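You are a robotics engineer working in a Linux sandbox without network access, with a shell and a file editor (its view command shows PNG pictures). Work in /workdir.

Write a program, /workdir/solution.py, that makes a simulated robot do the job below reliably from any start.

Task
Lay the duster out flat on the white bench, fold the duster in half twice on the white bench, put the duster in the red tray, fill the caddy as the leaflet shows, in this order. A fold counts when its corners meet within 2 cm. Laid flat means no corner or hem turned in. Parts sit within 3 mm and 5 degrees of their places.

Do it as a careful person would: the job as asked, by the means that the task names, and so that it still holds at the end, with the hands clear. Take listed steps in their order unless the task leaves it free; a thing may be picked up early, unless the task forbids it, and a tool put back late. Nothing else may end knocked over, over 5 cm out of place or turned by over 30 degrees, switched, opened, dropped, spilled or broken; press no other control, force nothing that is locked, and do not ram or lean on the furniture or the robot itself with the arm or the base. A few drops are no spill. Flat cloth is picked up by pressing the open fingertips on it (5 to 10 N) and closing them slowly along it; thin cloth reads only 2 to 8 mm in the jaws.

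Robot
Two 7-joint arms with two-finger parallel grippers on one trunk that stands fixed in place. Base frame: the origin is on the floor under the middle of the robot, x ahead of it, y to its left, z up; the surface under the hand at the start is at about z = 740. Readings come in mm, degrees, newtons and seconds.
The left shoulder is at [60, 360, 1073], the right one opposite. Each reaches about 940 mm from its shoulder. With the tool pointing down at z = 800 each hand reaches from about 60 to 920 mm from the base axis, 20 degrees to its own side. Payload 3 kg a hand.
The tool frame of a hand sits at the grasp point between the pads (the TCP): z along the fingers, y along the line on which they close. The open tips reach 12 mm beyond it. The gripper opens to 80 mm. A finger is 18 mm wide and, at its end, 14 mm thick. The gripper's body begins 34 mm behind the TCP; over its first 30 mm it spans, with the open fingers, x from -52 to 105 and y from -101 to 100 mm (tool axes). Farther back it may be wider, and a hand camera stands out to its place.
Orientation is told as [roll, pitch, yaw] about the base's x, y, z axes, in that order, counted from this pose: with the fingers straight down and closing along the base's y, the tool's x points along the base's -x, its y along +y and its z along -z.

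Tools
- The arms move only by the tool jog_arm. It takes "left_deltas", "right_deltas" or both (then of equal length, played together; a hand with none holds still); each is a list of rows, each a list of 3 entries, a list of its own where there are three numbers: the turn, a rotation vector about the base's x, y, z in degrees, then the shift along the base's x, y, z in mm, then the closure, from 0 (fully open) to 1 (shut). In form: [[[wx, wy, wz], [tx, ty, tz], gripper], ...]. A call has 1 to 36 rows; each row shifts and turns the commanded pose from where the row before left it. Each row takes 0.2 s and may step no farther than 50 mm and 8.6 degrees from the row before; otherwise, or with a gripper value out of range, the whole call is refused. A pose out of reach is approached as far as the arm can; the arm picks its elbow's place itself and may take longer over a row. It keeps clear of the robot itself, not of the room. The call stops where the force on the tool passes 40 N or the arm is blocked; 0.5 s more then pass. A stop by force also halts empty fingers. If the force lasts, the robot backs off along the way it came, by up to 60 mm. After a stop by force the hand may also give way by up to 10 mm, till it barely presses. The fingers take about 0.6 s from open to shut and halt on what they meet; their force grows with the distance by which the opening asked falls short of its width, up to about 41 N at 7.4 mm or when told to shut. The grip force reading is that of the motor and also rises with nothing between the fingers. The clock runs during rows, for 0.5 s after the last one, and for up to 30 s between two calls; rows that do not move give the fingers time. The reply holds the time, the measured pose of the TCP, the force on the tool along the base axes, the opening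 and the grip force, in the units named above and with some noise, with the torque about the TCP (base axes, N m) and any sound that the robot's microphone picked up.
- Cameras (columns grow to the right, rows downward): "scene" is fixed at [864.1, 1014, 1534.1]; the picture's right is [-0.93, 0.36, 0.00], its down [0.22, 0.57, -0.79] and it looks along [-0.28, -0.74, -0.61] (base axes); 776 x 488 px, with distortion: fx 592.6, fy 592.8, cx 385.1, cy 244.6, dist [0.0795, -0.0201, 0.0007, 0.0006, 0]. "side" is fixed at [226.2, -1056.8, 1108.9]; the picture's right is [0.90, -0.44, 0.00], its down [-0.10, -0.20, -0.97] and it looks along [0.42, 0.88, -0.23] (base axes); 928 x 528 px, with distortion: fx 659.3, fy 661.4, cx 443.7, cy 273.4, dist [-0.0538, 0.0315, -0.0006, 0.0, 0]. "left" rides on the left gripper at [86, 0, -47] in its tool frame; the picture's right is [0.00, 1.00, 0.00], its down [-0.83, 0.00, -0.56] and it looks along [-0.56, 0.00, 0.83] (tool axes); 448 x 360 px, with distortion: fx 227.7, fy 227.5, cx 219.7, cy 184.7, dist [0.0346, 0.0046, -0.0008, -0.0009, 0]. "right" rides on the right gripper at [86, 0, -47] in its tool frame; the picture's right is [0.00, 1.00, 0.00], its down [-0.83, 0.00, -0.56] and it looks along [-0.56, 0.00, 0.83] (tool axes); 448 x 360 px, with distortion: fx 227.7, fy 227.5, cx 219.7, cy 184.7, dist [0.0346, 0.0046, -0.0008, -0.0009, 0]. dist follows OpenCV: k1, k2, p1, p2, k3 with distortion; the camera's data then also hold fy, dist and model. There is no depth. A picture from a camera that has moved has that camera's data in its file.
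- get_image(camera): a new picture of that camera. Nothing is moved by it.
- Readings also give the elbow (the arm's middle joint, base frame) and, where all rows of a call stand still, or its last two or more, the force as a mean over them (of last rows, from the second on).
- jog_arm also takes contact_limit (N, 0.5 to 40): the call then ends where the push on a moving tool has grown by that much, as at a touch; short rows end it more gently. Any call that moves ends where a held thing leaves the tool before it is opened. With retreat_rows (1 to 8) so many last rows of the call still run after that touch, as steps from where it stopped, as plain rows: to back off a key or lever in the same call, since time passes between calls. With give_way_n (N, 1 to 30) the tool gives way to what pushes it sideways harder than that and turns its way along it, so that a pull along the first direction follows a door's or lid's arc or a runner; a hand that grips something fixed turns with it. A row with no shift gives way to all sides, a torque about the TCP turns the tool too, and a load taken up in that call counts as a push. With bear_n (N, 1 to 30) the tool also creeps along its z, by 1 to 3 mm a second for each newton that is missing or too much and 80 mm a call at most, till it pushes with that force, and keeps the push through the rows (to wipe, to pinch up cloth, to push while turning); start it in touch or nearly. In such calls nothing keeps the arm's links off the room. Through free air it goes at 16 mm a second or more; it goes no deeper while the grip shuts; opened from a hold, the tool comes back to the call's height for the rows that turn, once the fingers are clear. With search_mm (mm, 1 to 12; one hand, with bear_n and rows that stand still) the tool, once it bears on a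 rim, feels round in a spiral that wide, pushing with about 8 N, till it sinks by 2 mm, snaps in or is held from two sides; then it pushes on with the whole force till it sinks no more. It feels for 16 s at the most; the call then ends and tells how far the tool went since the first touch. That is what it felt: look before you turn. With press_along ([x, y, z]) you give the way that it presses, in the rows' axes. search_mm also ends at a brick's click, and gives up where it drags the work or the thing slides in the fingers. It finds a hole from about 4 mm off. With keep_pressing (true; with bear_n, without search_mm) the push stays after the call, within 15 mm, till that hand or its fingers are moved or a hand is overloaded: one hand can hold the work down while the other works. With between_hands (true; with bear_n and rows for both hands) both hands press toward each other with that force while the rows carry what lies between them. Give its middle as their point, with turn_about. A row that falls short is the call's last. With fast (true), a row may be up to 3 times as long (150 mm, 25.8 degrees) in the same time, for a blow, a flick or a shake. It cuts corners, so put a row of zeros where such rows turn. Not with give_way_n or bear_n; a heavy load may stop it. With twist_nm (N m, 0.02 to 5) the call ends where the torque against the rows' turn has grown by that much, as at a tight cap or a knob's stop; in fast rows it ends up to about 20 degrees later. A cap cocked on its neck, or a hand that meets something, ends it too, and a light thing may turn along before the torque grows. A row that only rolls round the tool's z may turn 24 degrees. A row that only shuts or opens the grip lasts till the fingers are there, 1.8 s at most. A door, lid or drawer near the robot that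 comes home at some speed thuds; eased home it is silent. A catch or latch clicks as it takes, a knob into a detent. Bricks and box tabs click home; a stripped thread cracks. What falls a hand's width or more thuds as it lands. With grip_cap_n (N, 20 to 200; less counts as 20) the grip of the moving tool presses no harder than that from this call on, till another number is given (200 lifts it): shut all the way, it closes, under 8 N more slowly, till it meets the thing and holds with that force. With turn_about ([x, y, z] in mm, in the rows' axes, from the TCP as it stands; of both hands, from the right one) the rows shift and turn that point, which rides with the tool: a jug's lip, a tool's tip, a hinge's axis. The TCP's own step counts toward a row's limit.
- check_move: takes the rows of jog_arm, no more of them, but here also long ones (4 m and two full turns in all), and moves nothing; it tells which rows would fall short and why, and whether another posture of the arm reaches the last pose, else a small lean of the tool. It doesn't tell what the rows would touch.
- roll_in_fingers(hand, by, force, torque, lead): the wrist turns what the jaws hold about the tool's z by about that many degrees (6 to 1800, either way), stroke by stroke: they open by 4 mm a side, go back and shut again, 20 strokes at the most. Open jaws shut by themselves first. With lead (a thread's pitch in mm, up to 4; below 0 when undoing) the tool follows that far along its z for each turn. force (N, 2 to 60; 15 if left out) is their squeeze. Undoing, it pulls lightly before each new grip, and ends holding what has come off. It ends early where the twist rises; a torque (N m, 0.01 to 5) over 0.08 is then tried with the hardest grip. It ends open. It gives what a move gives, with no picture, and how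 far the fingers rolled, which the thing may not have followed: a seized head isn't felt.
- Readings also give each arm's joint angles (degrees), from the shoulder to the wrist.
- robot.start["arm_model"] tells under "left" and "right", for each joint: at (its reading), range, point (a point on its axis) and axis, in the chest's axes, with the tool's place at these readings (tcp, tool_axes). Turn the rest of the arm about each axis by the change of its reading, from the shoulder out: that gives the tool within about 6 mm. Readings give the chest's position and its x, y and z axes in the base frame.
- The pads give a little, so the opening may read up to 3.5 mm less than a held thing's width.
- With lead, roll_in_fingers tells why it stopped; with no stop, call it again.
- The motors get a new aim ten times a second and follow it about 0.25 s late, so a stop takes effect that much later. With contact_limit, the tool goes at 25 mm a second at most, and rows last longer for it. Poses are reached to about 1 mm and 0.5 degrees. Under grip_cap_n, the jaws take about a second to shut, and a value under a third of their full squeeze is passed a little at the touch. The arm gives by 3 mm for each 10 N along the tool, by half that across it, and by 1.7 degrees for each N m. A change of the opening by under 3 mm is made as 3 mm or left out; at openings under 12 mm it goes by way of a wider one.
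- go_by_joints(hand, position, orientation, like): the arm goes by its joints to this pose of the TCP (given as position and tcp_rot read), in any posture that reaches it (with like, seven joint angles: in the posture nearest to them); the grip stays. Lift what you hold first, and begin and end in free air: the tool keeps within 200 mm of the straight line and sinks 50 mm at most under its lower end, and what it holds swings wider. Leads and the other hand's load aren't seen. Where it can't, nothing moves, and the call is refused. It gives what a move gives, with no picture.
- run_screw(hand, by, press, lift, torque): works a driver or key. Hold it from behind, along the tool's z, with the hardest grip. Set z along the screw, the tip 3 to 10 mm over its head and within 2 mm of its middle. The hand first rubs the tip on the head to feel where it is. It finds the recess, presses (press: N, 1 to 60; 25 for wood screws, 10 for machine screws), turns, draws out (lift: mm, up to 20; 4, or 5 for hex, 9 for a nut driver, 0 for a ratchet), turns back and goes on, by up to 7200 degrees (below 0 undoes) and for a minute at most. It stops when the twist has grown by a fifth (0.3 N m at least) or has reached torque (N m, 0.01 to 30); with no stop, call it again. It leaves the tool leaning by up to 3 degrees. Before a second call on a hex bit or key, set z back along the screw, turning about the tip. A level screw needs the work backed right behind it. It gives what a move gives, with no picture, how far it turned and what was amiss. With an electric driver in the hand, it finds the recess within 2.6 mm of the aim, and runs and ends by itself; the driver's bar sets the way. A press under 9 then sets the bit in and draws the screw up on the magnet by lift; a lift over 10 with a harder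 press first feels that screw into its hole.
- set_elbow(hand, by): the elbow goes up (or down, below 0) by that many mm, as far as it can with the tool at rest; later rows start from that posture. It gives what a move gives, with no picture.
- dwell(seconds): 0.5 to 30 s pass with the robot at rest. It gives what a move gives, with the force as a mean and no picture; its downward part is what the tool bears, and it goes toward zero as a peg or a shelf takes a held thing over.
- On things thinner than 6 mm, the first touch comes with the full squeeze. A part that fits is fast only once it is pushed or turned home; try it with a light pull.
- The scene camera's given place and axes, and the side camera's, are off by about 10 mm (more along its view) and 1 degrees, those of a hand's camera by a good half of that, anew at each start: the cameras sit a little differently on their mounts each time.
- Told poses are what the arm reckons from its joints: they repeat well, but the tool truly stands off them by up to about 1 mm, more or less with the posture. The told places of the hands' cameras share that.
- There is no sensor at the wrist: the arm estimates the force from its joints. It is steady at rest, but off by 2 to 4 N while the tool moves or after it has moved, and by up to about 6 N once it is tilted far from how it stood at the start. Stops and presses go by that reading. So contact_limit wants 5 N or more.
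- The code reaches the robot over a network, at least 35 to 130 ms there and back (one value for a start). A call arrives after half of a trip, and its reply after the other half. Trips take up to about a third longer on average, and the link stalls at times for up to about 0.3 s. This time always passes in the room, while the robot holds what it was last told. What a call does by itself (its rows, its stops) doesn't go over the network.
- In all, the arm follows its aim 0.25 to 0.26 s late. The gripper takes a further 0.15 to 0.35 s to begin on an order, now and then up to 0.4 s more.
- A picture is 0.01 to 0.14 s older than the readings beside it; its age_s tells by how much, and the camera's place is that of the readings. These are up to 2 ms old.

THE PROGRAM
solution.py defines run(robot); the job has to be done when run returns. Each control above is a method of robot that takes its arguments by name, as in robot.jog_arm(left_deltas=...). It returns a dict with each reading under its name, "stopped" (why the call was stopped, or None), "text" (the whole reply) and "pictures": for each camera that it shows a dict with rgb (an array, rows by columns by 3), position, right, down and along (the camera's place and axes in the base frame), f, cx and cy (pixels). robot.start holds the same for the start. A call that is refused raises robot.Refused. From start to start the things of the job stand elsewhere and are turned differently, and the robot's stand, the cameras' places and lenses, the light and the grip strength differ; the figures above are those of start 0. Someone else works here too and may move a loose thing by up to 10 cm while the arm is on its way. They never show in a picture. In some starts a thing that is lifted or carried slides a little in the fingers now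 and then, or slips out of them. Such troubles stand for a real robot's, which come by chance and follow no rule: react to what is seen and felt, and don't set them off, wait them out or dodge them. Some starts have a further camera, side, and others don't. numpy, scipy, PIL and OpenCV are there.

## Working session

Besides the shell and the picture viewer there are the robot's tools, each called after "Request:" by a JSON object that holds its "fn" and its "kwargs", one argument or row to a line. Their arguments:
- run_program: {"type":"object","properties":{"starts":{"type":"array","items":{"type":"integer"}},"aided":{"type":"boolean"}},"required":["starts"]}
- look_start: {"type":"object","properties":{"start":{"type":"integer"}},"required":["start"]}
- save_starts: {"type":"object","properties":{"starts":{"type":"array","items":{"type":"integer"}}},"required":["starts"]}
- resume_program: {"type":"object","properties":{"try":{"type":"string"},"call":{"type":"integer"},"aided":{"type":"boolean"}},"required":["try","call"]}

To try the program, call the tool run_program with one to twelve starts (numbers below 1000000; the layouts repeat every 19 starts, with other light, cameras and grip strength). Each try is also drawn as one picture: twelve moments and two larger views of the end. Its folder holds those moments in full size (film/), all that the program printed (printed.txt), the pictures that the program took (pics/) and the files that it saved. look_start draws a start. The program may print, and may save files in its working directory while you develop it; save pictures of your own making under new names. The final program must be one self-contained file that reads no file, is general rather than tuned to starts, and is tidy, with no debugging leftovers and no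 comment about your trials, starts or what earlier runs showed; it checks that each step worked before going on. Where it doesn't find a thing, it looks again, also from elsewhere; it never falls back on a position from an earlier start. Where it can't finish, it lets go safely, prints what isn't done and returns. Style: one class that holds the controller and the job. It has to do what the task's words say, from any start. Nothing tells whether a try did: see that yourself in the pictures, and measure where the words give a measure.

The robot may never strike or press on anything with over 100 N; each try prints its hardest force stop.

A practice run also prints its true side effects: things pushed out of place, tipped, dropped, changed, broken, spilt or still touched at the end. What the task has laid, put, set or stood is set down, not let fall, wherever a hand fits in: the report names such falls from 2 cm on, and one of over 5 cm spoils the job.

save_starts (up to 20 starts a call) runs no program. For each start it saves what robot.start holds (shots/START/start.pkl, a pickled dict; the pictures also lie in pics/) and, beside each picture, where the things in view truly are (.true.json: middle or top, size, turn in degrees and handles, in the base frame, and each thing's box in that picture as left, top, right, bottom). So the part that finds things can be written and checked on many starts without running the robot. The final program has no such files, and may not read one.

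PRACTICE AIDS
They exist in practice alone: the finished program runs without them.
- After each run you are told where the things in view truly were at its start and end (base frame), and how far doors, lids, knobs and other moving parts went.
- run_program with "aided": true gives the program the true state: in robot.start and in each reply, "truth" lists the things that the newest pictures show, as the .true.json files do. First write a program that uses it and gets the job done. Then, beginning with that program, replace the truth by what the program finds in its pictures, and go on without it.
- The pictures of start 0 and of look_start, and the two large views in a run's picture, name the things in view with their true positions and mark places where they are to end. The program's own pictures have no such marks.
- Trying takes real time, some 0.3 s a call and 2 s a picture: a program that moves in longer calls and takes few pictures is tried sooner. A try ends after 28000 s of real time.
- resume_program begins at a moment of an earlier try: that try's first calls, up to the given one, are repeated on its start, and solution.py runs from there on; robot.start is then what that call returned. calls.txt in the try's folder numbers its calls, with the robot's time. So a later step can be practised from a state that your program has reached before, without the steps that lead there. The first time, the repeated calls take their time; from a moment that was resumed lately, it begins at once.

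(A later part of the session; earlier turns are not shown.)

```bash
cd /workdir && wc -l src/*.py && cat src/a_head.py src/b_motion.py
```

```text
  200 src/a_head.py
  136 src/b_motion.py
  212 src/c_see.py
  160 src/d_survey.py
  115 src/e_shape.py
  533 src/f_cloth.py
  238 src/g_caddy.py
   57 src/h_main.py
 1651 total
import math
from itertools import permutations, product, zip_longest

import cv2
import numpy as np
from scipy.optimize import least_squares
from scipy.spatial import cKDTree
from scipy.spatial.transform import Rotation

HANDS = ('left', 'right')
UP = np.array([0.0, 0.0, 1.0])
AHEAD = np.array([1.0, 0.0, 0.0])
ACROSS = np.array([0.0, 1.0, 0.0])
STILL = np.zeros(3)
FINGERS_DOWN = np.diag([-1.0, 1.0, -1.0])
SHOULDER = {'left': np.array([60.0, 360.0, 1073.0]), 'right': np.array([60.0, -360.0, 1073.0])}
MID_YAW = {'left': -45.0, 'right': 45.0}
CAMERA = np.array([86.0, 0.0, -47.0])
HAND_BOXES = [((-21, -102, -125), (21, 102, -34)), ((-53, -18, -110), (-21, 18, -46)),
              ((21, -17, -110), (110, 17, -49)), ((-70, -70, -230), (47, 70, -108))]
PADS = np.array([[-46.0, 43.5, 90.5], [46.0, 43.5, 90.5]])
CLEAR_ROWS = 245
BENCH = 740.0
TOUCH = BENCH + 14.0
BENCH_DEPTH = 680.0
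BENCH_WIDTH = 1180.0
SIDE = 333.0
SIZES = [(SIDE, SIDE), (SIDE, 165.0), (165.0, 165.0)]
VIEWS = [(470.0, 2.0), (380.0, 5.0), (310.0, 9.0)]
ONE_LAYER = 2.78
TIME_FOR_DUSTER = 2000.0
ARCS = [((0.1, 40), (0.3, 64), (0.6, 64), (0.86, 42), (0.97, 22), (1, 14)),
        ((0.12, 55), (0.32, 102), (0.5, 116), (0.68, 102), (0.86, 58), (0.97, 26), (1, 14))]
FLOOR = 4.0
RIM = 34.0


def unit(v):
    v = np.asarray(v, float)
    return v / (np.linalg.norm(v, axis=-1, keepdims=True) + 1e-12)


def at(p, z):
    return np.array([p[0], p[1], z], float)


def gap(a, b):
    return math.hypot(a[0] - b[0], a[1] - b[1])


def heading(v):
    return math.degrees(math.atan2(v[1], v[0]))


def ray(degrees):
    return np.array([math.cos(math.radians(degrees)), math.sin(math.radians(degrees)), 0.0])


def wrap(degrees, period=360.0):
    return (degrees + period / 2) % period - period / 2


def spin(vector):
    return Rotation.from_rotvec(np.array(vector, float), degrees=True).as_matrix()


def facing(out, lean=0.0):
    """Fingers down, the camera on the side `out`, the hand leaning that way by `lean`."""
    return tipped(spin((heading(out) - 180) * UP) @ FINGERS_DOWN, at(out, 0), lean)


def tipped(turn, way, degrees):
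    """The hand's turn with its body leaning toward `way`."""
    return spin(np.cross(UP, unit(way)) * degrees) @ turn


def posed(points, pose):
    """Points of a thing that stands on the bench at pose (x, y, yaw)."""
    return points @ spin(pose[2] * UP).T + at(pose, BENCH)


def evenly(points, spacing):
    """Evenly spaced points, counter-clockwise, along a closed line in the plane."""
    if cv2.contourArea(points.astype(np.float32), True) < 0:
        points = points[::-1]
    closed = np.vstack([points, points[:1]])
    run = np.r_[0, np.cumsum(np.linalg.norm(np.diff(closed, axis=0), axis=1))]
    marks = np.arange(spacing / 2, run[-1], spacing)
    return np.column_stack([np.interp(marks, run, closed[:, 0]), np.interp(marks, run, closed[:, 1]), np.zeros(len(marks))])


def tiers(top, *stack):
    """A thing made of tiers (height reached, length, breadth or 0 if round, tone) with the tone of its top.

    A tone is brightness, redness and yellowness against the bench. The result holds points that span the
    thing's hull, points that cover its skin, and marks: place, normal, tone and the area that each stands for."""
    hull, skin, marks, floor = [], [], [], 0.0
    for height, length, breadth, tone in stack:
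        half = np.array([length, breadth or length, 0]) / 2
        if breadth:
            rim = [half * (x, y, 0) for x, y in ((1, 1), (-1, 1), (-1, -1), (1, -1))]
            faces = [(half * (ray(a) + ray(a + 90) * s), ray(a), abs(half @ ray(a + 90)) * 2 / 3) for a in range(0, 360, 90) for s in (-0.6, 0, 0.6)]
        else:
            rim = [half * ray(a) for a in range(0, 360, 15)]
            faces = [(half * ray(a), ray(a), length * math.pi / 12) for a in range(0, 360, 30)]
        hull += [p + z * UP for p in rim for z in (floor, height)]
        count = max(1, round((height - floor) / 16))
        around = np.vstack([evenly(np.array(rim)[:, :2], 7 + length / 20), rim if breadth else rim[:1]])
        skin += [around + z * UP for z in np.linspace(height, floor, count, endpoint=False)]
        for z in floor + (np.arange(count) + 0.5) * (height - floor) / count:
            marks += [np.r_[p + z * UP, normal, tone, width * (height - floor) / count] for p, normal, width in faces]
        floor = height
    if length > 100:
        spots = [STILL] + [(x, y, 0) for x in np.linspace(-0.92, 0.92, 7) for y in (-0.88, 0, 0.88)]
    else:
        spots = [STILL] + [ray(a) * 0.55 for a in range(0, 360, 60)]
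    lid = [np.r_[half * p + floor * UP, UP, top, 4 * half[0] * half[1] / len(spots)] for p in spots]
    skin += [around * share + floor * UP for share in ((0.25, 0.5, 0.75) if length > 100 else (0.4,))]
    return {'hull': np.array(hull), 'skin': np.vstack(skin), 'marks': np.array(lid + marks), 'height': floor,
            'round': not stack[0][2], 'girth': stack[0][1], 'neck': length, 'hold': floor - (4 if stack[0][1] - length > 10 else 11)}


def stance(thing, tip=STILL, seated=False):
    """The thing turned by `tip` and set on the bench or in its pocket, ringed by marks that must not look like it."""
    turn = spin(tip)
    hull, marks = thing['hull'] @ turn.T, thing['marks'].copy()
    origin = -at((hull.max(0) + hull.min(0)) / 2, hull[:, 2].min() - FLOOR * seated)
    hull += origin
    marks[:, :3], marks[:, 3:6] = marks[:, :3] @ turn.T + origin, marks[:, 3:6] @ turn.T
    lit = np.maximum(marks[:, 5], 0) - thing['marks'][:, 5]
    marks[:, 6] += 0.5 * lit
    marks[:, 7:9] *= 1 + 0.3 * lit[:, None]
    marks = marks[marks[:, 2] >= RIM * seated]
    colour = np.hypot(marks[:, 7], marks[:, 8])
    tone = marks[np.argmax(colour + 0.1 * (marks[:, 5] > 0.7)), 6:9]
    outline = cv2.convexHull(hull[:, :2].astype(np.float32))[:, 0]
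    outline = evenly(outline, cv2.arcLength(outline, True) / 20)
    outward = np.cross(unit(np.roll(outline, -1, 0) - np.roll(outline, 1, 0)), UP)
    ring = [np.r_[at(p + out * 9, hull[:, 2].max()), out, tone, -1] for p, out in zip(outline, outward)]
    upright = not np.any(tip)
    key = marks[np.hypot(marks[:, 0], marks[:, 1]) < 25]
    return dict(thing, hull=hull, skin=thing['skin'] @ turn.T + origin, marks=np.vstack([marks] + ring * (not seated)),
                key=key[::1 + len(key) // 14], turn=turn, origin=origin, upright=upright,
                yaws=[0] if upright and thing['round'] else range(0, 180 if upright else 360, 15))


def leaflet():
    """The leaflet's leaning face about the orange disc in its plan view, with points that fill its bulk."""
    dark, paper, orange = (-1.3, 0, 0), (-0.05, 0.01, 0.02), (-0.6, 0.25, 0.22)
    spots = [(0, 35, orange), (-10, 35, orange), (10, 35, orange), (-214, 60, orange), (-57, 35, (-1.0, 0.22, 0.11)), (-228, 85, (-1.0, -0.08, -0.2))]
    spots += [(u, z, dark) for u, z in ((-75, 58), (-30, 58), (35, 58), (75, 58), (-75, 20), (75, 20), (-40, 99), (43, 99), (-160, 33))]
    spots += [(u, z, paper) for u, z in ((-95, 25), (-95, 90), (94, 25), (94, 90), (-40, 7), (50, 7), (-270, 15), (-125, 100))]
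    marks = np.array([np.r_[u, 0.54 * z, z, 0, -0.88, 0.47, tone, 1] for u, z, tone in spots])
    face = [(u, 0.54 * z, z) for u in np.linspace(-312, 108, 22) for z in np.linspace(0, 265, 16)]
    prop = [(u, y, z) for u in (-312, 108) for y in np.linspace(0, 193, 9) for z in np.linspace(0, 265, 9) if y > 0.54 * z]
    return {'marks': marks, 'key': marks[:1], 'skin': np.array(face + prop), 'yaws': range(-120, -59, 5)}


REST = {'left': (np.array([420.0, 230.0, 1080.0]), facing(ACROSS)), 'right': (np.array([430.0, -450.0, 1080.0]), facing(-ACROSS))}
TRAY = stance(tiers((-0.5, 0.31, 0.16), (24, 243, 243, (-0.9, 0.33, 0.17))))
TRAY_WALLS = TRAY['skin'][np.abs(TRAY['skin'][:, :2]).max(1) > 115]
CADDY = stance(tiers((-0.95, 0, -0.015), (34, 210, 128, (-1.5, 0, 0))))
LEAFLET = leaflet()
PARTS = {
    'loupe': tiers((-0.22, -0.048, -0.065), (40, 29, 0, (-0.55, 0, 0)), (58, 30, 0, (-1.25, 0, 0))),
    'can': tiers((-0.9, 0, 0), (64, 34, 0, (-1.05, -0.14, 0.04)), (76, 34, 0, (-0.9, -0.06, 0.02)),
                 (88, 34, 0, (-1.15, -0.16, 0.04)), (108, 30, 0, (-1.3, 0, 0))),
    'tube': tiers((0.2, 0, 0.01), (65, 26, 0, (-0.38, 0, 0.01)), (82, 26, 0, (-0.75, 0, 0)), (102, 27, 0, (-0.32, 0, 0.01))),
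    'bottle': tiers((0.19, 0, 0.01), (82, 40, 0, (-0.9, -0.06, -0.16)), (105, 22, 0, (-0.4, 0, 0))),
    'pot': tiers((-0.24, 0.24, 0.24), (20, 44, 0, (-0.9, 0.2, 0.18)), (38, 44, 0, (-0.82, 0.1, 0.1)), (60, 45, 0, (-0.72, 0.26, 0.24))),
    'block': tiers((-0.68, 0.27, 0.15), (65, 44, 20, (-1.1, 0.24, 0.125))),
    'brush': tiers((-0.2, 0.08, 0.19), (66, 30, 16, (-0.72, 0.075, 0.23)), (82, 27, 10, (-0.75, 0.09, 0.24))),
}
POCKETS = {'loupe': (79.2, 34), 'can': (27.5, 34), 'tube': (-22.5, 34), 'bottle': (-76, 34),
           'brush': (70, -34), 'pot': (0, -33.5), 'block': (-70, -34)}
UPRIGHT = {name: stance(part) for name, part in PARTS.items()}
LYING = {name: [stance(part, tip) for tip in [(0, 90, 0), (90, 0, 0)][:2 - part['round']]] for name, part in PARTS.items()}
SEATED = {name: stance(part, seated=True) for name, part in PARTS.items()}


class GiveUp(Exception):
    pass


class Job:
    def __init__(self, robot):
        self.robot = robot
        self.now = robot.start
        self.closure = {h: 0.0 if self.width(h) > 70 else 1 - self.width(h) / 80 for h in HANDS}
        self.mount = {h: np.zeros(6) for h in HANDS}
        self.things = {}
        self.misses = dict.fromkeys(PARTS, 0)
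        self.near_edge = self.right_edge = self.zone = self.parking = self.tray_home = self.view = None
        self.last_hold, self.open_side, self.widest = None, None, 0.0
        self.draws = self.stale = self.fumbles = self.bite = 0
        self.luck = np.random.default_rng(0)

    def note(self, *words):
        pass


    # ---------------------------------------------------------------- motion

    def place(self, hand):
        return np.array(self.now[hand + '_position'], float)

    def turn(self, hand):
        return Rotation.from_euler('xyz', self.now[hand + '_tcp_rot'], degrees=True).as_matrix() @ FINGERS_DOWN

    def width(self, hand):
        return float(self.now[hand + '_grip_width'])

    def load(self, hand):
        return float(self.now[hand + '_wrist_force'][2])

    def holds(self, hand):
        return self.closure[hand] > 0.99 and self.width(hand) > 0.8

    @staticmethod
    def split(hand, place, turn):
        """Tilt and yaw of a pose, the yaw counted so that the wrist never winds past its ends."""
        axis = np.cross(-UP, turn[:, 2])
        tilt = unit(axis) * math.degrees(math.atan2(np.linalg.norm(axis), -turn[2, 2]))
        middle = heading(place - SHOULDER[hand]) + MID_YAW[hand]
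        return tilt, middle + wrap(heading(-(spin(-tilt) @ turn)[:, 0]) - middle)

    def wound(self, hand, place, turn):
        """How many degrees the wrist stands from the middle of its range at this pose."""
        return abs(self.split(hand, place, turn)[1] - heading(place - SHOULDER[hand]) - MID_YAW[hand])

    def rows(self, ways, step, swing=8.3, brisk=False):
        """Rows along straight legs through (place, turn, closure) marks; None keeps a value. Brisk rows are twice as long where high up."""
        ways = {h: w if isinstance(w, list) else [w] for h, w in ways.items()}
        last = {h: (self.place(h), self.turn(h), self.closure[h]) for h in ways}
        rows = {h: [] for h in ways}
        for marks in zip_longest(*ways.values(), fillvalue=()):
            legs, count = {}, 0
            for hand, mark in zip(ways, marks):
                start = last[hand]
                end = tuple(s if m is None else m for m, s in zip(mark + (None,) * 3, start))
                (tilt0, yaw0), (tilt1, yaw1) = self.split(hand, *start[:2]), self.split(hand, *end[:2])
                legs[hand] = (start, end, tilt0, yaw0, tilt1, yaw1)
                angle = math.hypot(np.linalg.norm(tilt1 - tilt0) + 0.3 * abs(yaw1 - yaw0), yaw1 - yaw0)
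                size = max(np.linalg.norm(end[0] - start[0]) / step, angle / swing, abs(end[2] - start[2]))
                count = max(count, math.ceil(size / (1 + (brisk and min(start[0][2], end[0][2]) > 870)) - 0.004))
            for hand, (start, end, tilt0, yaw0, tilt1, yaw1) in legs.items():
                before = start[1]
                for share in np.linspace(0, 1, count + 1)[1:]:
                    turn = spin(tilt0 + (tilt1 - tilt0) * share) @ spin((yaw0 + (yaw1 - yaw0) * share) * UP) @ FINGERS_DOWN
                    rows[hand].append([Rotation.from_matrix(turn @ before.T).as_rotvec(degrees=True).tolist(),
                                       ((end[0] - start[0]) / count).tolist(),
                                       float(start[2] + (end[2] - start[2]) * share)])
                    before = turn
                last[hand] = end
        return rows, last

    def jog(self, rows, **options):
        """Plays rows; tells whether they ran to their end."""
        for first in range(0, len(next(iter(rows.values()))), 36):
            part = {h: r[first:first + 36] for h, r in rows.items()}
            self.now = self.robot.jog_arm(**{h + '_deltas': r for h, r in part.items()}, **options)
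            for hand, played in part.items():
                self.closure[hand] = played[-1][2]
            if self.now['stopped']:
                self.note('STOP', self.now['stopped'][:90], self.place(hand).round(), self.now[hand + '_wrist_force'])
                return False
        return True

    def move(self, ways, step=45.0, rest=0, **options):
        """Moves the hands together through their marks; tells whether they all arrived."""
        rows, goal = self.rows(ways, step, brisk='fast' in options)
        for hand in rows:
            rows[hand] += [[[0, 0, 0], [0, 0, 0], float(goal[hand][2])]] * rest
        if not self.jog(rows, **options):
            return False
        arrived = all(np.linalg.norm(self.place(h) - goal[h][0]) < 9 and
                      Rotation.from_matrix(self.turn(h) @ goal[h][1].T).magnitude() < 0.06 for h in rows)
        self.note(*(() if arrived else ('SHORT', {h: (self.place(h).round().tolist(), goal[h][0].round().tolist()) for h in rows}, [t[t.find('row'):][:150] for t in self.now['text'].split('\n') if 'out of reach' in t])))
        return arrived

    def reachable(self, ways):
        rows = self.rows(ways, 300.0, 50.0)[0]
        try:
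            text = self.robot.check_move(**{h + '_deltas': r[:36] for h, r in rows.items()})['text']
        except self.robot.Refused:
            return False
        self.note(*(('NOREACH', text[:170]) if 'fall short' in text else ()))
        return 'fall short' not in text

    def shift(self, steps, **options):
        return self.move({h: (self.place(h) + s,) for h, s in steps.items()}, **options)

    def jaws(self, widths, count=1, **options):
        return self.jog({h: [[[0, 0, 0], [0, 0, 0], 1 - w / 80]] * count for h, w in widths.items()}, **options)

    def risen(self, hand, level):
        """The mark over the hand at this level or higher; on the way up, an arm that is folded tight opens a little."""
        place = self.place(hand)
        out = at(place - 207 * self.turn(hand)[:, 2] - SHOULDER[hand], 0)
        return (place if place[2] > level - 3 else at(place, level) + unit(out) * max(0.0, 278 - np.linalg.norm(out)),)

    def unwind(self, hand):
        """Brings an arm whose elbow or wrist has wandered off back to its plain posture, at its resting place."""
        joints = self.now[hand + '_joint angles']
        if max(abs(joints[2]), abs(joints[4])) < 50 and joints[3] < 172:
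            return
        place, turn = REST[hand]
        self.note(hand, 'joints', np.round(joints).tolist())
        side = 1 if hand == 'right' else -1
        bearing, yaw = heading(place - SHOULDER[hand]), self.split(hand, place, turn)[1]
        self.move({hand: self.risen(hand, 1080)})
        try:
            self.now = self.robot.go_by_joints(hand=hand, position=place.tolist(),
                                               orientation=Rotation.from_matrix(turn @ FINGERS_DOWN).as_euler('xyz', degrees=True).tolist(),
                                               like=[side * bearing, -20, 0, 135, 0, 65, side * (bearing - yaw)])
        except self.robot.Refused:
            self.move({hand: REST[hand]})
        self.note(hand, 'unwound', np.round(self.now[hand + '_joint angles']).tolist())

    def skins(self, *left_out):
        return np.vstack([posed(thing['skin'], pose) for name, (thing, pose) in self.things.items() if name not in left_out])

    @staticmethod
    def clearance(place, turn, opening, points, fingers=1.0):
        """The least distance between a hand at this pose and these points or the bench; the fingers' is weighted."""
        jaw = opening / 2
        boxes = HAND_BOXES + [((-9, -jaw - 15, -12), (9, jaw + 15, 12)), ((-11, -jaw - 25, -34), (11, jaw + 25, -12))]
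        local = (points - place) @ turn
        local = local[np.abs(local).max(1) < 300]
        least = min(weight * np.linalg.norm(np.maximum(0, np.maximum(low - local, local - high)), axis=1).min(initial=100)
                    for (low, high), weight in zip(boxes, (1, 1, 1, 1, fingers, fingers)))
        return min(least, min(place[2] + np.minimum(low * turn[2], high * turn[2]).sum() for low, high in HAND_BOXES) - BENCH + 10)

    @staticmethod
    def in_range(hand, place, turn):
        return 260 < np.linalg.norm((place - 207 * turn[:, 2] - SHOULDER[hand])[:2]) < 786
```

```bash
cd /workdir && sed -n 1,420p src/f_cloth.py
```

```text
    # ---------------------------------------------------------------- handling cloth

    @staticmethod
    def out_for(hand, place, closing):
        """The side for the camera, across the closing line, that leaves the wrist the most play."""
        out = np.cross(UP, unit(closing))
        return -out if out @ ray(heading(place - SHOULDER[hand]) + MID_YAW[hand]) > 0 else out

    def workable(self, hand, place, turn, opening=50):
        return (self.in_range(hand, place, turn) and place[0] > self.near_edge + 8 and place[1] > self.right_edge + 8 and
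                self.clearance(at(place, TOUCH), turn, opening, self.skins('tray')) > 12 and
                self.clearance(at(place, TOUCH + 3), turn, opening, posed(TRAY_WALLS, self.things['tray'][1])) > 3)

    def unhindered(self, ways):
        """Whether the hands keep clear of everything that stands on the bench along their (place, turn) marks."""
        standing = self.skins('tray')
        return all(self.clearance(start[0] + (end[0] - start[0]) * share, end[1], 40, standing) > 12
                   for way in ways.values() for start, end in zip(way, way[1:]) for share in (0.33, 0.67, 1))

    @staticmethod
    def descent(spots, opening=50):
        """The ways down to just over each hand's (place, turn, drift)."""
        return {h: [(at(place + at(turn[:, 0], 0) * 25 * (len(spots) - 1), 885), turn, 1 - opening / 80), (place + (TOUCH + 24) * UP,)]
                for h, (place, turn, _) in spots.items()}

    def press(self, spots, opening, push, insets=None):
        """Brings the fingertips down on the cloth until they bear on it; tells whether they got there.

        A hand with an inset first looks at the edge under it and comes down that far inside it."""
        if not self.move({h: [self.risen(h, 885)] + down for h, down in self.descent(spots, opening).items()}, rest=2, fast=True):
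            return False
        places = {h: place for h, (place, _, _) in spots.items()}
        for hand, inset in (insets or {}).items():
            inward = unit(spots[hand][2])
            offset = self.hem_offset(hand, places[hand] - inward * inset, inward)
            self.note('hem', hand, offset, self.probe('hem', places[hand] + inward * np.clip(offset, -10, 10), inward))
            if offset > 25:
                return False
            places[hand] = places[hand] + inward * np.clip(offset, -10, 10)
        wanted = {h: np.clip(self.load(h), -5, 5) + push for h in spots}
        self.move({h: [(place + (TOUCH + z) * UP,) for z in (14, 5, 0, -push / 3)] for h, place in places.items()}, 12, rest=2)
        for _ in range(4):
            self.note('press', {h: (float(self.place(h)[2]), float(round(self.load(h) - wanted[h], 1))) for h in spots})
            if all(abs(self.load(h) - wanted[h]) < 2.5 for h in spots) or (self.now['stopped'] and not opening):
                break
            self.shift({h: UP * np.clip(0.38 * (self.load(h) - wanted[h]), -3, 2.5) for h in spots}, rest=2)
        return True

    def layer_left(self, hand, inward, inset):
        """Whether a layer still lies on the bench where the hand has just gathered an edge up."""
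        edge = self.place(hand) - inward - unit(inward) * inset
        along, depth = self.close_up(hand, edge, -at(unit(self.turn(hand)[:, 0]), 0), unit(inward)).T
        self.note('layer_left', np.sum((abs(along - 2) < 8) & (abs(depth - 9) < 6)), 'of 713')
        return np.sum((abs(along - 2) < 8) & (abs(depth - 9) < 6)) > 500

    def pinch(self, spots, insets=None, singly=(), wholly=(), push=8, opening=50, dip=0.0):
        """Presses the open fingertips on the cloth and gathers it; each tool goes along its drift while it shuts.

        The finger that travels is lower by the angle `dip`. The hands in `singly` have to take one layer only,
        those in `wholly` all layers, for which they dip more. After a failure the next bite is made to differ."""
        self.fumbles += 1
        dipped = {h: (place, tipped(turn, -drift, dip + 2.5 * (h in wholly)), drift) for h, (place, turn, drift) in spots.items()}
        if not self.press(dipped, opening, push, insets):
            return False
        self.jog({h: [[[0, 0, 0], (drift / 6 * (k < 7)).tolist(), min(1.0, 1 - opening / 80 * (1 - k / 6))] for k in range(1, 10)]
                  for h, (_, _, drift) in spots.items()})
        if max(self.width(h) for h in spots) > 5:
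            self.jaws(dict.fromkeys(spots, 0))
        self.move({h: (self.place(h) + 20 * UP, None, 1.0) for h in spots}, rest=1)
        self.note('pinched', {h: self.width(h) for h in spots}, singly, 'dip', dip)
        thick = any(self.width(h) > ONE_LAYER for h in singly)
        if all(self.holds(h) for h in spots) and not thick and not any(self.fumbles < 3 and self.layer_left(h, spots[h][2], insets[h]) for h in wholly):
            self.fumbles, self.bite = 0, 0
            return True
        self.bite += 3 * (self.bite < 8)
        self.stale += thick
        self.shift({h: -12 * UP for h in spots})
        self.let_go({h: -drift for h, (_, _, drift) in spots.items()}, opening - 6)
        return False

    def smooth(self, corner, outward, depth):
        """Holds the cloth down with one finger, so far inside a corner, while the other sweeps outward over it."""
        opening = min(80.0, depth + 10)
        for veer in (0, 30, -30):
            way = ray(heading(outward) + veer)
            place = corner - way * depth
            spots = {'right': (place, tipped(facing(self.out_for('right', place, way)), way, -2), STILL)}
            if (self.workable('right', place + way * opening / 2, spots['right'][1], opening) and self.in_range('right', *spots['right'][:2]) and
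                    self.reachable(self.descent(spots, 0))):
                self.note('smooth', corner.round(), round(depth), veer)
                if self.press(spots, 0, 6):
                    step = self.turn('right')[:, 1] * np.sign(self.turn('right')[:, 1] @ way) * opening / 16
                    end = self.place('right') + 8 * step + UP
                    if not self.jog({'right': [[[0, 0, 0], (step * (1 < k < 10)).tolist(), 1 - opening / 80 * min(1, k / 8)] for k in range(1, 11)]}):
                        self.move({'right': (end,)}, opening / 6, rest=1)
                return

    def let_go(self, drifts, opening=44.0):
        self.jog({h: [[[0, 0, 0], (drift / 4 * (k < 5)).tolist(), 1 - opening / 80 * min(1, k / 4)] for k in range(1, 7)]
                  for h, drift in drifts.items()})

    @staticmethod
    def line(left, right):
        """The middle, course and span of the line from the right hand to the left."""
        return (left + right) / 2, 100 + wrap(heading(left - right) - 100), gap(left, right)

    def carriage(self, left, right, stations, lean):
        """The ways that take both hands from these places through (middle, course, span) stations, cloth unstrained."""
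        ways, last = {h: [] for h in HANDS}, self.line(left, right)
        for station in stations:
            for share in np.linspace(0, 1, 2 + int(abs(station[1] - last[1]) / 14))[1:]:
                middle, course, span = (a + (b - a) * share for a, b in zip(last, station))
                for hand, out in zip(HANDS, (ray(course), -ray(course))):
                    ways[hand].append((middle + out * span / 2, facing(out, lean)))
            last = station
        return ways

    def carry(self, stations, lean, step):
        done = self.move(self.carriage(self.place('left'), self.place('right'), stations, lean), step)
        return done and all(self.holds(h) for h in HANDS)

    def can_carry(self, spots, stations, lean):
        ways = self.carriage(spots['left'][0], spots['right'][0], stations, lean)
        return self.reachable({h: down + ways[h] for h, down in self.descent(spots).items()})

    def trail(self, hand, top=1215.0):
        """Lets the duster hang from one hand and draws it over the bench, so that a corner trails."""
        here = self.place(hand)
        if hand == 'right' and gap(self.things['tray'][1], self.parking) < 40:
            start, end, out = self.zone + (-125, 135, 0), np.array([self.zone[0] + 105, self.right_edge + 60, 0]), ray(-50)
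        else:
            start, end, out = self.zone + (-110, 60, 0), self.zone + (90, 90, 0), ACROSS if hand == 'left' else -ACROSS
        aside = at((here[0], min(here[1], self.zone[1] + 10)), max(here[2], 830))
        self.move({hand: [(aside,), (at(start + (40, -60, 0), top - 70), facing(out)), (at(start, top),)]})
        self.move({hand: [(at(start + (end - start) * share, z),) for share, z in ((0.05, top - 40), (0.4, top - 150), (0.88, 830), (1, 772))]}, 42)
        self.let_go({hand: STILL})
        return end

    def set_down(self):
        """Lays the duster on the bench with one hand after a two-handed carry has gone wrong."""
        holder = next((h for h in ('right', 'left') if self.holds(h)), None)
        self.note('set_down', holder)
        for hand in HANDS:
            if hand != holder:
                self.jaws({hand: 50}, 2)
                self.move({hand: [self.risen(hand, 1000), REST[hand]]})
        if holder:
            self.trail(holder, 1130.0)

    # ---------------------------------------------------------------- laying the duster flat

    def draw_out(self, outline, last_hold):
        """Lifts the duster by the tip that lies farthest from `last_hold`; returns where it was let go, or None."""
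        middle, holds = outline.mean(0), []
        for index in range(0, len(outline), 3):
            inward = unit(outline[np.linalg.norm(outline - outline[index], axis=1) < 60].mean(0) - outline[index] +
                          np.cross(UP, outline[(index + 8) % len(outline)] - outline[index - 8]) * 0.2)
            place = outline[index] + inward * (18 if self.fumbles % 2 else 40)
            if self.depth_in(outline, place + inward * 20) > 5:
                tip = outline[index]
                worth = gap(tip, middle) + 0.3 * (middle[1] - tip[1]) if last_hold is None else gap(tip, last_hold)
                holds.append((worth + self.luck.uniform(0, 4 + 25 * self.fumbles), place, facing(self.out_for('right', place, inward)), inward * 25))
        for _, *spot in sorted(holds, key=lambda hold: -hold[0]):
            if self.workable('right', *spot[:2]) and self.reachable(self.descent({'right': spot})):
                self.note('draw_out', spot[0].round())
                return self.trail('right') if self.pinch({'right': spot}) else None
        return None

    def hand_spots(self, ends, inward, leans, opening=50):
        """The ways in which both hands can take hold at the left and right (point, margin, inset) ends of a line."""
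        out, choices = unit(ends[0][0] - ends[1][0]), []
        for hand, (point, margin, inset, *_), way in zip(HANDS, ends, (out, -out)):
            place = point - way * margin + inward * (inset + 25 - opening / 2)
            choices.append([(place, facing(way, lean), inward * opening / 2) for lean in leans if self.workable(hand, place, facing(way, lean), opening)])
        return [dict(zip(HANDS, pair)) for pair in product(choices[0][:3], choices[1][:1] + choices[1][1:][-1:])]

    def inset(self):
        """How far inside a hem the hand takes hold; farther after a miss."""
        return 5.2 + self.bite / 2

    def top_hem(self, outline):
        """The corners of the upper layer's hem, where the duster lies folded once."""
        box = self.frame(outline)
        if box is not None and 0.42 < self.spread(outline) < 0.62 and gap(box[0], box[1]) > SIDE - 40:
            a, b = max(box[:2], box[2:], key=lambda side: side.sum(0) @ self.open_side)
            for margin in (13, 45):
                yield 90 - margin, [(corner, margin + self.bite, 7, True) for corner in (a, b)], ray(heading(b - a) + 90)

    def near_hem(self, outline):
        """The near hem of a duster that lies open but for a corner; laid from there, it is turned over."""
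        box = self.frame(outline)
        if box is not None and self.spread(outline) > 0.9:
            box = self.side_first(box, -AHEAD)
            sides, dents = self.flaws(outline, box, 0)
            if np.abs(sides).max() < 26 and 12 < dents[:2].max() < 36:
                ends = [(corner, 13 + self.bite + 1.7 * dent * (dent > 9), self.inset(), False) for corner, dent in zip(box[:2], dents)]
                yield self.luck.uniform(55, 100), ends, ray(heading(box[1] - box[0]) + 90)

    def whole_hems(self, outline):
        """Pairs of square corners that have a whole hem between them, each with its worth."""
        spread = self.spread(outline)
        corners = [c for c in self.corners(outline) if 62 < c['angle'] < 118 and spread > 0.44]
        for a, b in permutations(corners, 2):
            length, course = gap(a['tip'], b['tip']), heading(b['tip'] - a['tip'])
            between = np.roll(outline, -a['index'], 0)[:(b['index'] - a['index']) % len(outline)]
            skew = abs(wrap(heading(a['on']) - course)), abs(wrap(heading(-b['back']) - course))
            if SIDE - 50 < length < SIDE + 15 and max(skew) < 25 and np.abs(np.cross(ray(course), between - a['tip'])[:, 2]).max() < 32:
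                flaws = sum(abs(c['angle'] - 90) / 2 + max(0, 70 - c['run']) / 4 + c['blunt'] for c in (a, b))
                inward = ray(course + 90)
                worth = 58 + 120 * max(0.0, spread - 0.7) - abs(length - SIDE) / 2 - sum(skew) / 2 - flaws + (10 if spread > 0.55 else 90) * (inward[0] - 1)
                for margin in (13, 45):
                    yield worth + self.luck.uniform(0, 14) - margin / 2, [(c['tip'], margin + self.bite, self.inset(), spread < 0.55) for c in (a, b)], inward

    def part_hems(self, outline):
        """Long straight edges that trailed when the duster was last laid; of two layers only one may be taken."""
        square, pointed = (20, self.inset() + 2, self.spread(outline) < 0.7), (25, 8, False)
        for corner in self.corners(outline):
            for way in (-1, 1):
                run, along, _ = self.straight(outline, corner['index'], way, SIDE + 40, 10)
                inward = np.cross(UP, along * way)
                for length in np.arange(min(run, SIDE), 175 + square[0], -25.0) if inward[0] > 0.2 and run < SIDE + 25 else ():
                    last = corner['tip'] + along * length
                    holds = (pointed if corner['angle'] < 65 else square,
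                             square if self.depth_in(outline, last - along * 45 + inward * 75) > 0 else pointed)
                    if square in holds:
                        yield length - 25 * along[1] + self.luck.uniform(0, 15 * self.fumbles), [(corner['tip'],) + holds[0], (last,) + holds[1]], inward

    def flanks(self, outline, head):
        """The head of the drawn-out duster, paired with spots where its sides bulge most."""
        head = outline[np.argmax(outline @ unit(head - outline.mean(0)))]
        axis = unit(outline.mean(0) - head)
        for point in outline[::3]:
            if 250 < gap(point, head) < 335:
                off = np.cross(axis, point - head)[2]
                inward = np.cross(unit(point - head), UP) * np.sign(off)
                if self.depth_in(outline, point + unit(head - point) * 15 + inward * 35) > 5:
                    yield abs(off) + gap(point, head) / 10, [(head, 40, 0, False), (point, 15, 9, False)], inward

    def far_ends(self, outline):
        """Pairs of spots of the duster that lie far apart."""
        points = outline[::4]
        apart = np.triu(np.linalg.norm(points[:, None] - points[None], axis=2))
        for flat in np.argsort(-apart, axis=None)[:1500:3]:
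            a, b = points[flat // len(points)], points[flat % len(points)]
            inside = min(self.depth_in(outline, p + unit(q - p) * 40) for p, q in ((a, b), (b, a)))
            if gap(a, b) > 270 and inside > 7:
                yield gap(a, b) + min(inside, 16), [(a, 40, 0, False), (b, 40, 0, False)], STILL

    def lay_route(self, span, reach):
        """Stations that draw the hanging duster over the bench's near edge and lay it down, and the hands' lean."""
        end = self.zone[0] + reach
        begin = max(end - 430, 265)
        marks = [(begin, 1110), (begin + 25, 1010), (end - 105, 835), (end - 12, 784), (end + 3, 777), (end, TOUCH + 7)]
        for shift, lean in product((0, 20, -20, 35), (10, 20) if span > 205 else (20,)):
            y = self.zone[1] + shift - max(0.0, span - SIDE + 26) / 2
            way = [(np.array([x, y + span / 2, z]), facing(ACROSS, lean)) for x, z in marks]
            if self.workable('left', way[-1][0] + 8 * AHEAD, way[-1][1]) and self.unhindered({'left': way}):
                break
        else:
            y, lean = self.zone[1] + SIDE / 2 - 13 - max(span, 260) / 2, 20
        return [(np.array([x, y, z]), 90, span) for x, z in marks], lean

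    def lay_out(self, holds, kind):
        """Lifts the duster in both hands by the best of these holds and lays it out; tells whether one was tried."""
        checks, reach = 0, 100 if kind == 'ends' else SIDE / 2 - 30
        for worth, ends, inward in sorted(holds, key=lambda hold: -hold[0]):
            ends = ends if 25 < heading(ends[0][0] - ends[1][0]) % 360 < 205 else ends[::-1]
            leans = (10, 0, 20, 26) if gap(ends[0][0], ends[1][0]) - ends[0][1] - ends[1][1] > 205 else (20,)
            choices = self.hand_spots(ends, inward, leans) if worth > 0 and checks < 6 else []
            if not choices:
                continue
            spots = choices[0]
            middle, course, span = self.line(spots['left'][0], spots['right'][0])
            lift = [(at(middle + (self.zone - middle) * 0.4, 900), course, span), (at(self.zone - 60 * AHEAD, 1110), 90, span)]
            route, lean = self.lay_route(span, reach)
            checks += 1
            if not self.can_carry(spots, lift + route[:3] + route[-1:], lean):
                continue
            self.note('DO', kind, round(worth), [(e[0][:2].round().tolist(),) + e[1:3] for e in ends], 'lean', lean)
            singly = [h for h, end in zip(HANDS, ends) if end[3]]
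            if self.pinch(spots, {h: end[2] for h, end in zip(HANDS, ends) if end[2]}, singly, dip=-1 if singly else 2):
                if self.carry(lift, lean, 45) and self.carry(*self.lay_route(self.take_up_slack(kind, ends), reach), 32):
                    self.laid(kind, ends)
                    self.let_go({h: 12 * AHEAD for h in HANDS})
                else:
                    self.set_down()
            return True
        return False

    def take_up_slack(self, kind, ends):
        """The span at which the hands lay the duster; unless they hold a whole hem, it is felt out."""
        left, right = self.place('left'), self.place('right')
        if kind == 'hem':
            return SIDE - 4 - ends[0][1] - ends[1][1]
        pull = unit(left - right) * max(0.0, (400 if kind == 'ends' else SIDE + 5 - ends[0][1] - ends[1][1]) - gap(left, right)) / 2
        if np.linalg.norm(pull) > 3:
            self.shift({'left': pull, 'right': -pull}, step=5, contact_limit=5)
        self.note('stretched', round(gap(self.place('left'), self.place('right'))))
        return gap(self.place('left'), self.place('right')) - (6 if self.now['stopped'] else 0)

    def open_up(self, outline):
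        """Makes the one move that best works the duster open; returns where it then lies."""
        spread = self.spread(outline)
        if not self.fumbles:
            self.stale = self.stale + 1 if spread < min(self.widest + 0.04, 0.8) else 0
        self.widest = max(self.widest, spread)
        self.note('spread %.2f' % spread, 'stale', self.stale, 'draws', self.draws, 'fumbles', self.fumbles)
        if self.fumbles > 5:
            tried = False
        elif self.open_side is not None and self.fumbles < 3 and self.lay_out(self.top_hem(outline), 'hem'):
            tried = True
        elif self.draws:
            long = np.linalg.norm(outline - self.last_hold, axis=1).max() > 390
            tried = (self.draws > 1 or long) and (self.lay_out(self.flanks(outline, self.last_hold), 'ends') or
                                                  self.lay_out(self.far_ends(outline), 'ends'))
        else:
            tried = spread > 0.38 and self.stale < 2 and (self.lay_out([*self.whole_hems(outline), *self.near_hem(outline)], 'hem') or
                                                          self.lay_out(self.part_hems(outline), 'edge') or
                                                          self.lay_out(self.far_ends(outline), 'ends'))
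        if not tried:
            end = self.draw_out(outline, self.last_hold)
            if end is not None:
                self.last_hold, self.draws, self.widest, self.open_side = end, self.draws + 1, 0.0, None
                return self.zone - 70 * ACROSS
        elif not self.fumbles:
            self.last_hold, self.draws, self.open_side = self.zone + 250 * AHEAD, 0, None
            return self.zone
        return outline.mean(0)

    # ---------------------------------------------------------------- folding and stowing

    @staticmethod
    def side_first(box, way):
        """The box's corners, counter-clockwise, beginning with the side that faces `way`."""
        return np.roll(box, -np.argmax((box + np.roll(box, -1, 0)) @ way), 0)

    @staticmethod
    def shear(box):
        """By how much the box's first diagonal is longer than its second."""
        return gap(box[0], box[2]) - gap(box[1], box[3])

    def square_up(self, box):
        """Draws the shorter diagonal of the flat duster longer with a fingertip on each of its ends."""
        ends = sorted(box[1::2] if self.shear(box) > 0 else box[::2], key=lambda corner: -corner[1])
        way = unit(ends[0] - ends[1])
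        spots = {h: (end - way * side * 32, facing(ACROSS * side, 6), way * side) for h, end, side in zip(HANDS, ends, (1, -1))}
        self.note('square_up', round(self.shear(box)))
        if not (all(self.workable(h, *spots[h][:2], 0) for h in HANDS) and self.reachable(self.descent(spots, 0)) and self.press(spots, 0, 6)):
            return False
        return self.shift({h: out * (abs(self.shear(box)) / 5 + 3.8) for h, (_, _, out) in spots.items()}, step=3, rest=1)

    def slew(self, box, goal, course, period, level=0.0):
        """Presses the open fingertips on the folded duster's middle and slides it, all layers as one, to `goal`, its first side along `course`."""
        middle, angle = box.mean(0), wrap(course - heading(box[1] - box[0]), period)
        turn = min((facing(ray(heading(box[1] - box[0]) + a)) for a in (90, 270)),
                   key=lambda turn: max(self.wound('right', middle, turn), self.wound('right', goal, spin(angle * UP) @ turn)))
        self.note('slew', middle.round(), goal.round(), round(angle))
        if self.press({'right': (at(middle, level), turn, STILL)}, 80, 8):
            self.jog(self.rows({'right': (at(goal, self.place('right')[2]), spin(angle * UP) @ turn)}, 10, 7)[0])

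    @staticmethod
    def arc(start, goal, turn, folds):
        """The marks along which a hand takes its corner over, leaning the way it goes toward the end."""
        way = goal - at(start, 0)
        return [(at(start + way * share, TOUCH + rise), tipped(turn, way, 15 * max(0.0, 2 * share - 1))) for share, rise in ARCS[folds]]

    def fold_plan(self, box, folds):
        """How both hands can lay the far edge on the near one, or None."""
        far_right, far_left, near_left, near_right = self.side_first(box, AHEAD)
        inward, along = unit(near_left + near_right - far_left - far_right), unit(near_left - near_right)
        margin, inset = (13, 11) if folds else (13 + self.bite, self.inset())
        corners = {'left': (near_left, -along, -inward), 'right': (near_right, along, -inward)}
        aims = {h: along * margin + back * (inset + 22) for h, (_, along, back) in corners.items()}
        for opening in (50, 36):
            for spots in self.hand_spots([(far_left, margin, inset), (far_right, margin, inset)], inward, (10 - 4 * folds, 6 + 4 * folds, 0, 20), opening):
                arcs = {h: self.arc(spots[h][0], corners[h][0] + aims[h], spots[h][1], folds) for h in HANDS}
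                if self.unhindered(arcs) and self.reachable({h: down + arcs[h] for h, down in self.descent(spots).items()}):
                    return spots, opening, inset + 25 - opening / 2, corners, aims
        self.note('NOFOLD', folds, box[:, :2].round().tolist())
        return None

    def fold(self, folds, spots, opening, inset, corners, aims):
        """Takes the far corners over; shortly before it lays them down, each hand looks where the corner under it now lies."""
        self.note('FOLDING', folds, 'inset', inset, 'opening', opening, 'lean %.0f' % np.linalg.norm(self.split('left', *spots['left'][:2])[0]))
        if not self.pinch(spots, dict.fromkeys(HANDS, inset), wholly=HANDS[:folds], push=8 + 4 * folds, opening=opening, dip=2 - folds):
            return False
        starts = {h: self.place(h) for h in HANDS}
        self.laid('pinched', None)
        if self.move({h: self.arc(starts[h], corners[h][0] + aims[h], spots[h][1], folds)[:-2] for h in HANDS}, 22, rest=1):
            left, right = (self.corner_near(h, *corners[h]) + aims[h] for h in HANDS)
            self.note('corners', [(g - corners[h][0] - aims[h])[:2].round(1).tolist() for h, g in zip(HANDS, (left, right))], round(gap(left, right) - gap(*starts.values())))
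            strain = unit(left - right) * (gap(left, right) - gap(*starts.values())) / 2
            self.move({h: self.arc(starts[h], goal, spots[h][1], folds)[-2:] for h, goal in zip(HANDS, (left - strain, right + strain))}, 18)
        if self.place('right')[2] < TOUCH + 25 and all(self.holds(h) for h in HANDS):
            self.laid('placed', None)
            self.let_go({h: -corners[h][2] * 8 for h in HANDS}, 36)
            self.move({h: [(self.place(h) + 30 * UP,), (self.place(h) + 80 * UP + 30 * AHEAD, spots[h][1])] for h in HANDS})
        else:
            self.set_down()
        return True

    def examine(self, near, folds, level=0.0):
        """Looks at the duster; returns its outline and, if that is about right for so many folds, its corners and their dents."""
        distance, height = VIEWS[folds]
        outline = self.see_duster(near, distance, height + level)
        box = self.frame(outline)
        if box is None:
            return outline, None, None
        sides, dents = self.flaws(outline, box, folds)
        self.note('sheet', box[:, :2].round().astype(int).tolist(), 'folds', folds, sides.round(), dents.round(1), 'shear', round(self.shear(box)), 'creases', self.creases(outline, height + level))
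        return (outline, None, None) if np.abs(sides).max() > 26 or dents.max() > 32 else (outline, box, dents)

    def neat(self, outline, box, folds, level=0.0):
        """Whether the duster, as just seen, lies well with so many folds; its own corners are judged the most strictly."""
        sides, dents = self.flaws(outline, box, folds)
        own = dents[np.argsort(box @ self.open_side)[folds - 3:]] if folds else dents
        return (np.abs(sides).max() < (11, 14.5, 11)[folds] and np.ptp(sides) < (22, 19, 15)[folds] and
                dents.max() < 13 + level and own.max() < (13, 6, 9.3)[folds] and
                self.creases(outline, VIEWS[folds][1] + level) < (9999, 250, 200 + 50 * level)[folds])
```

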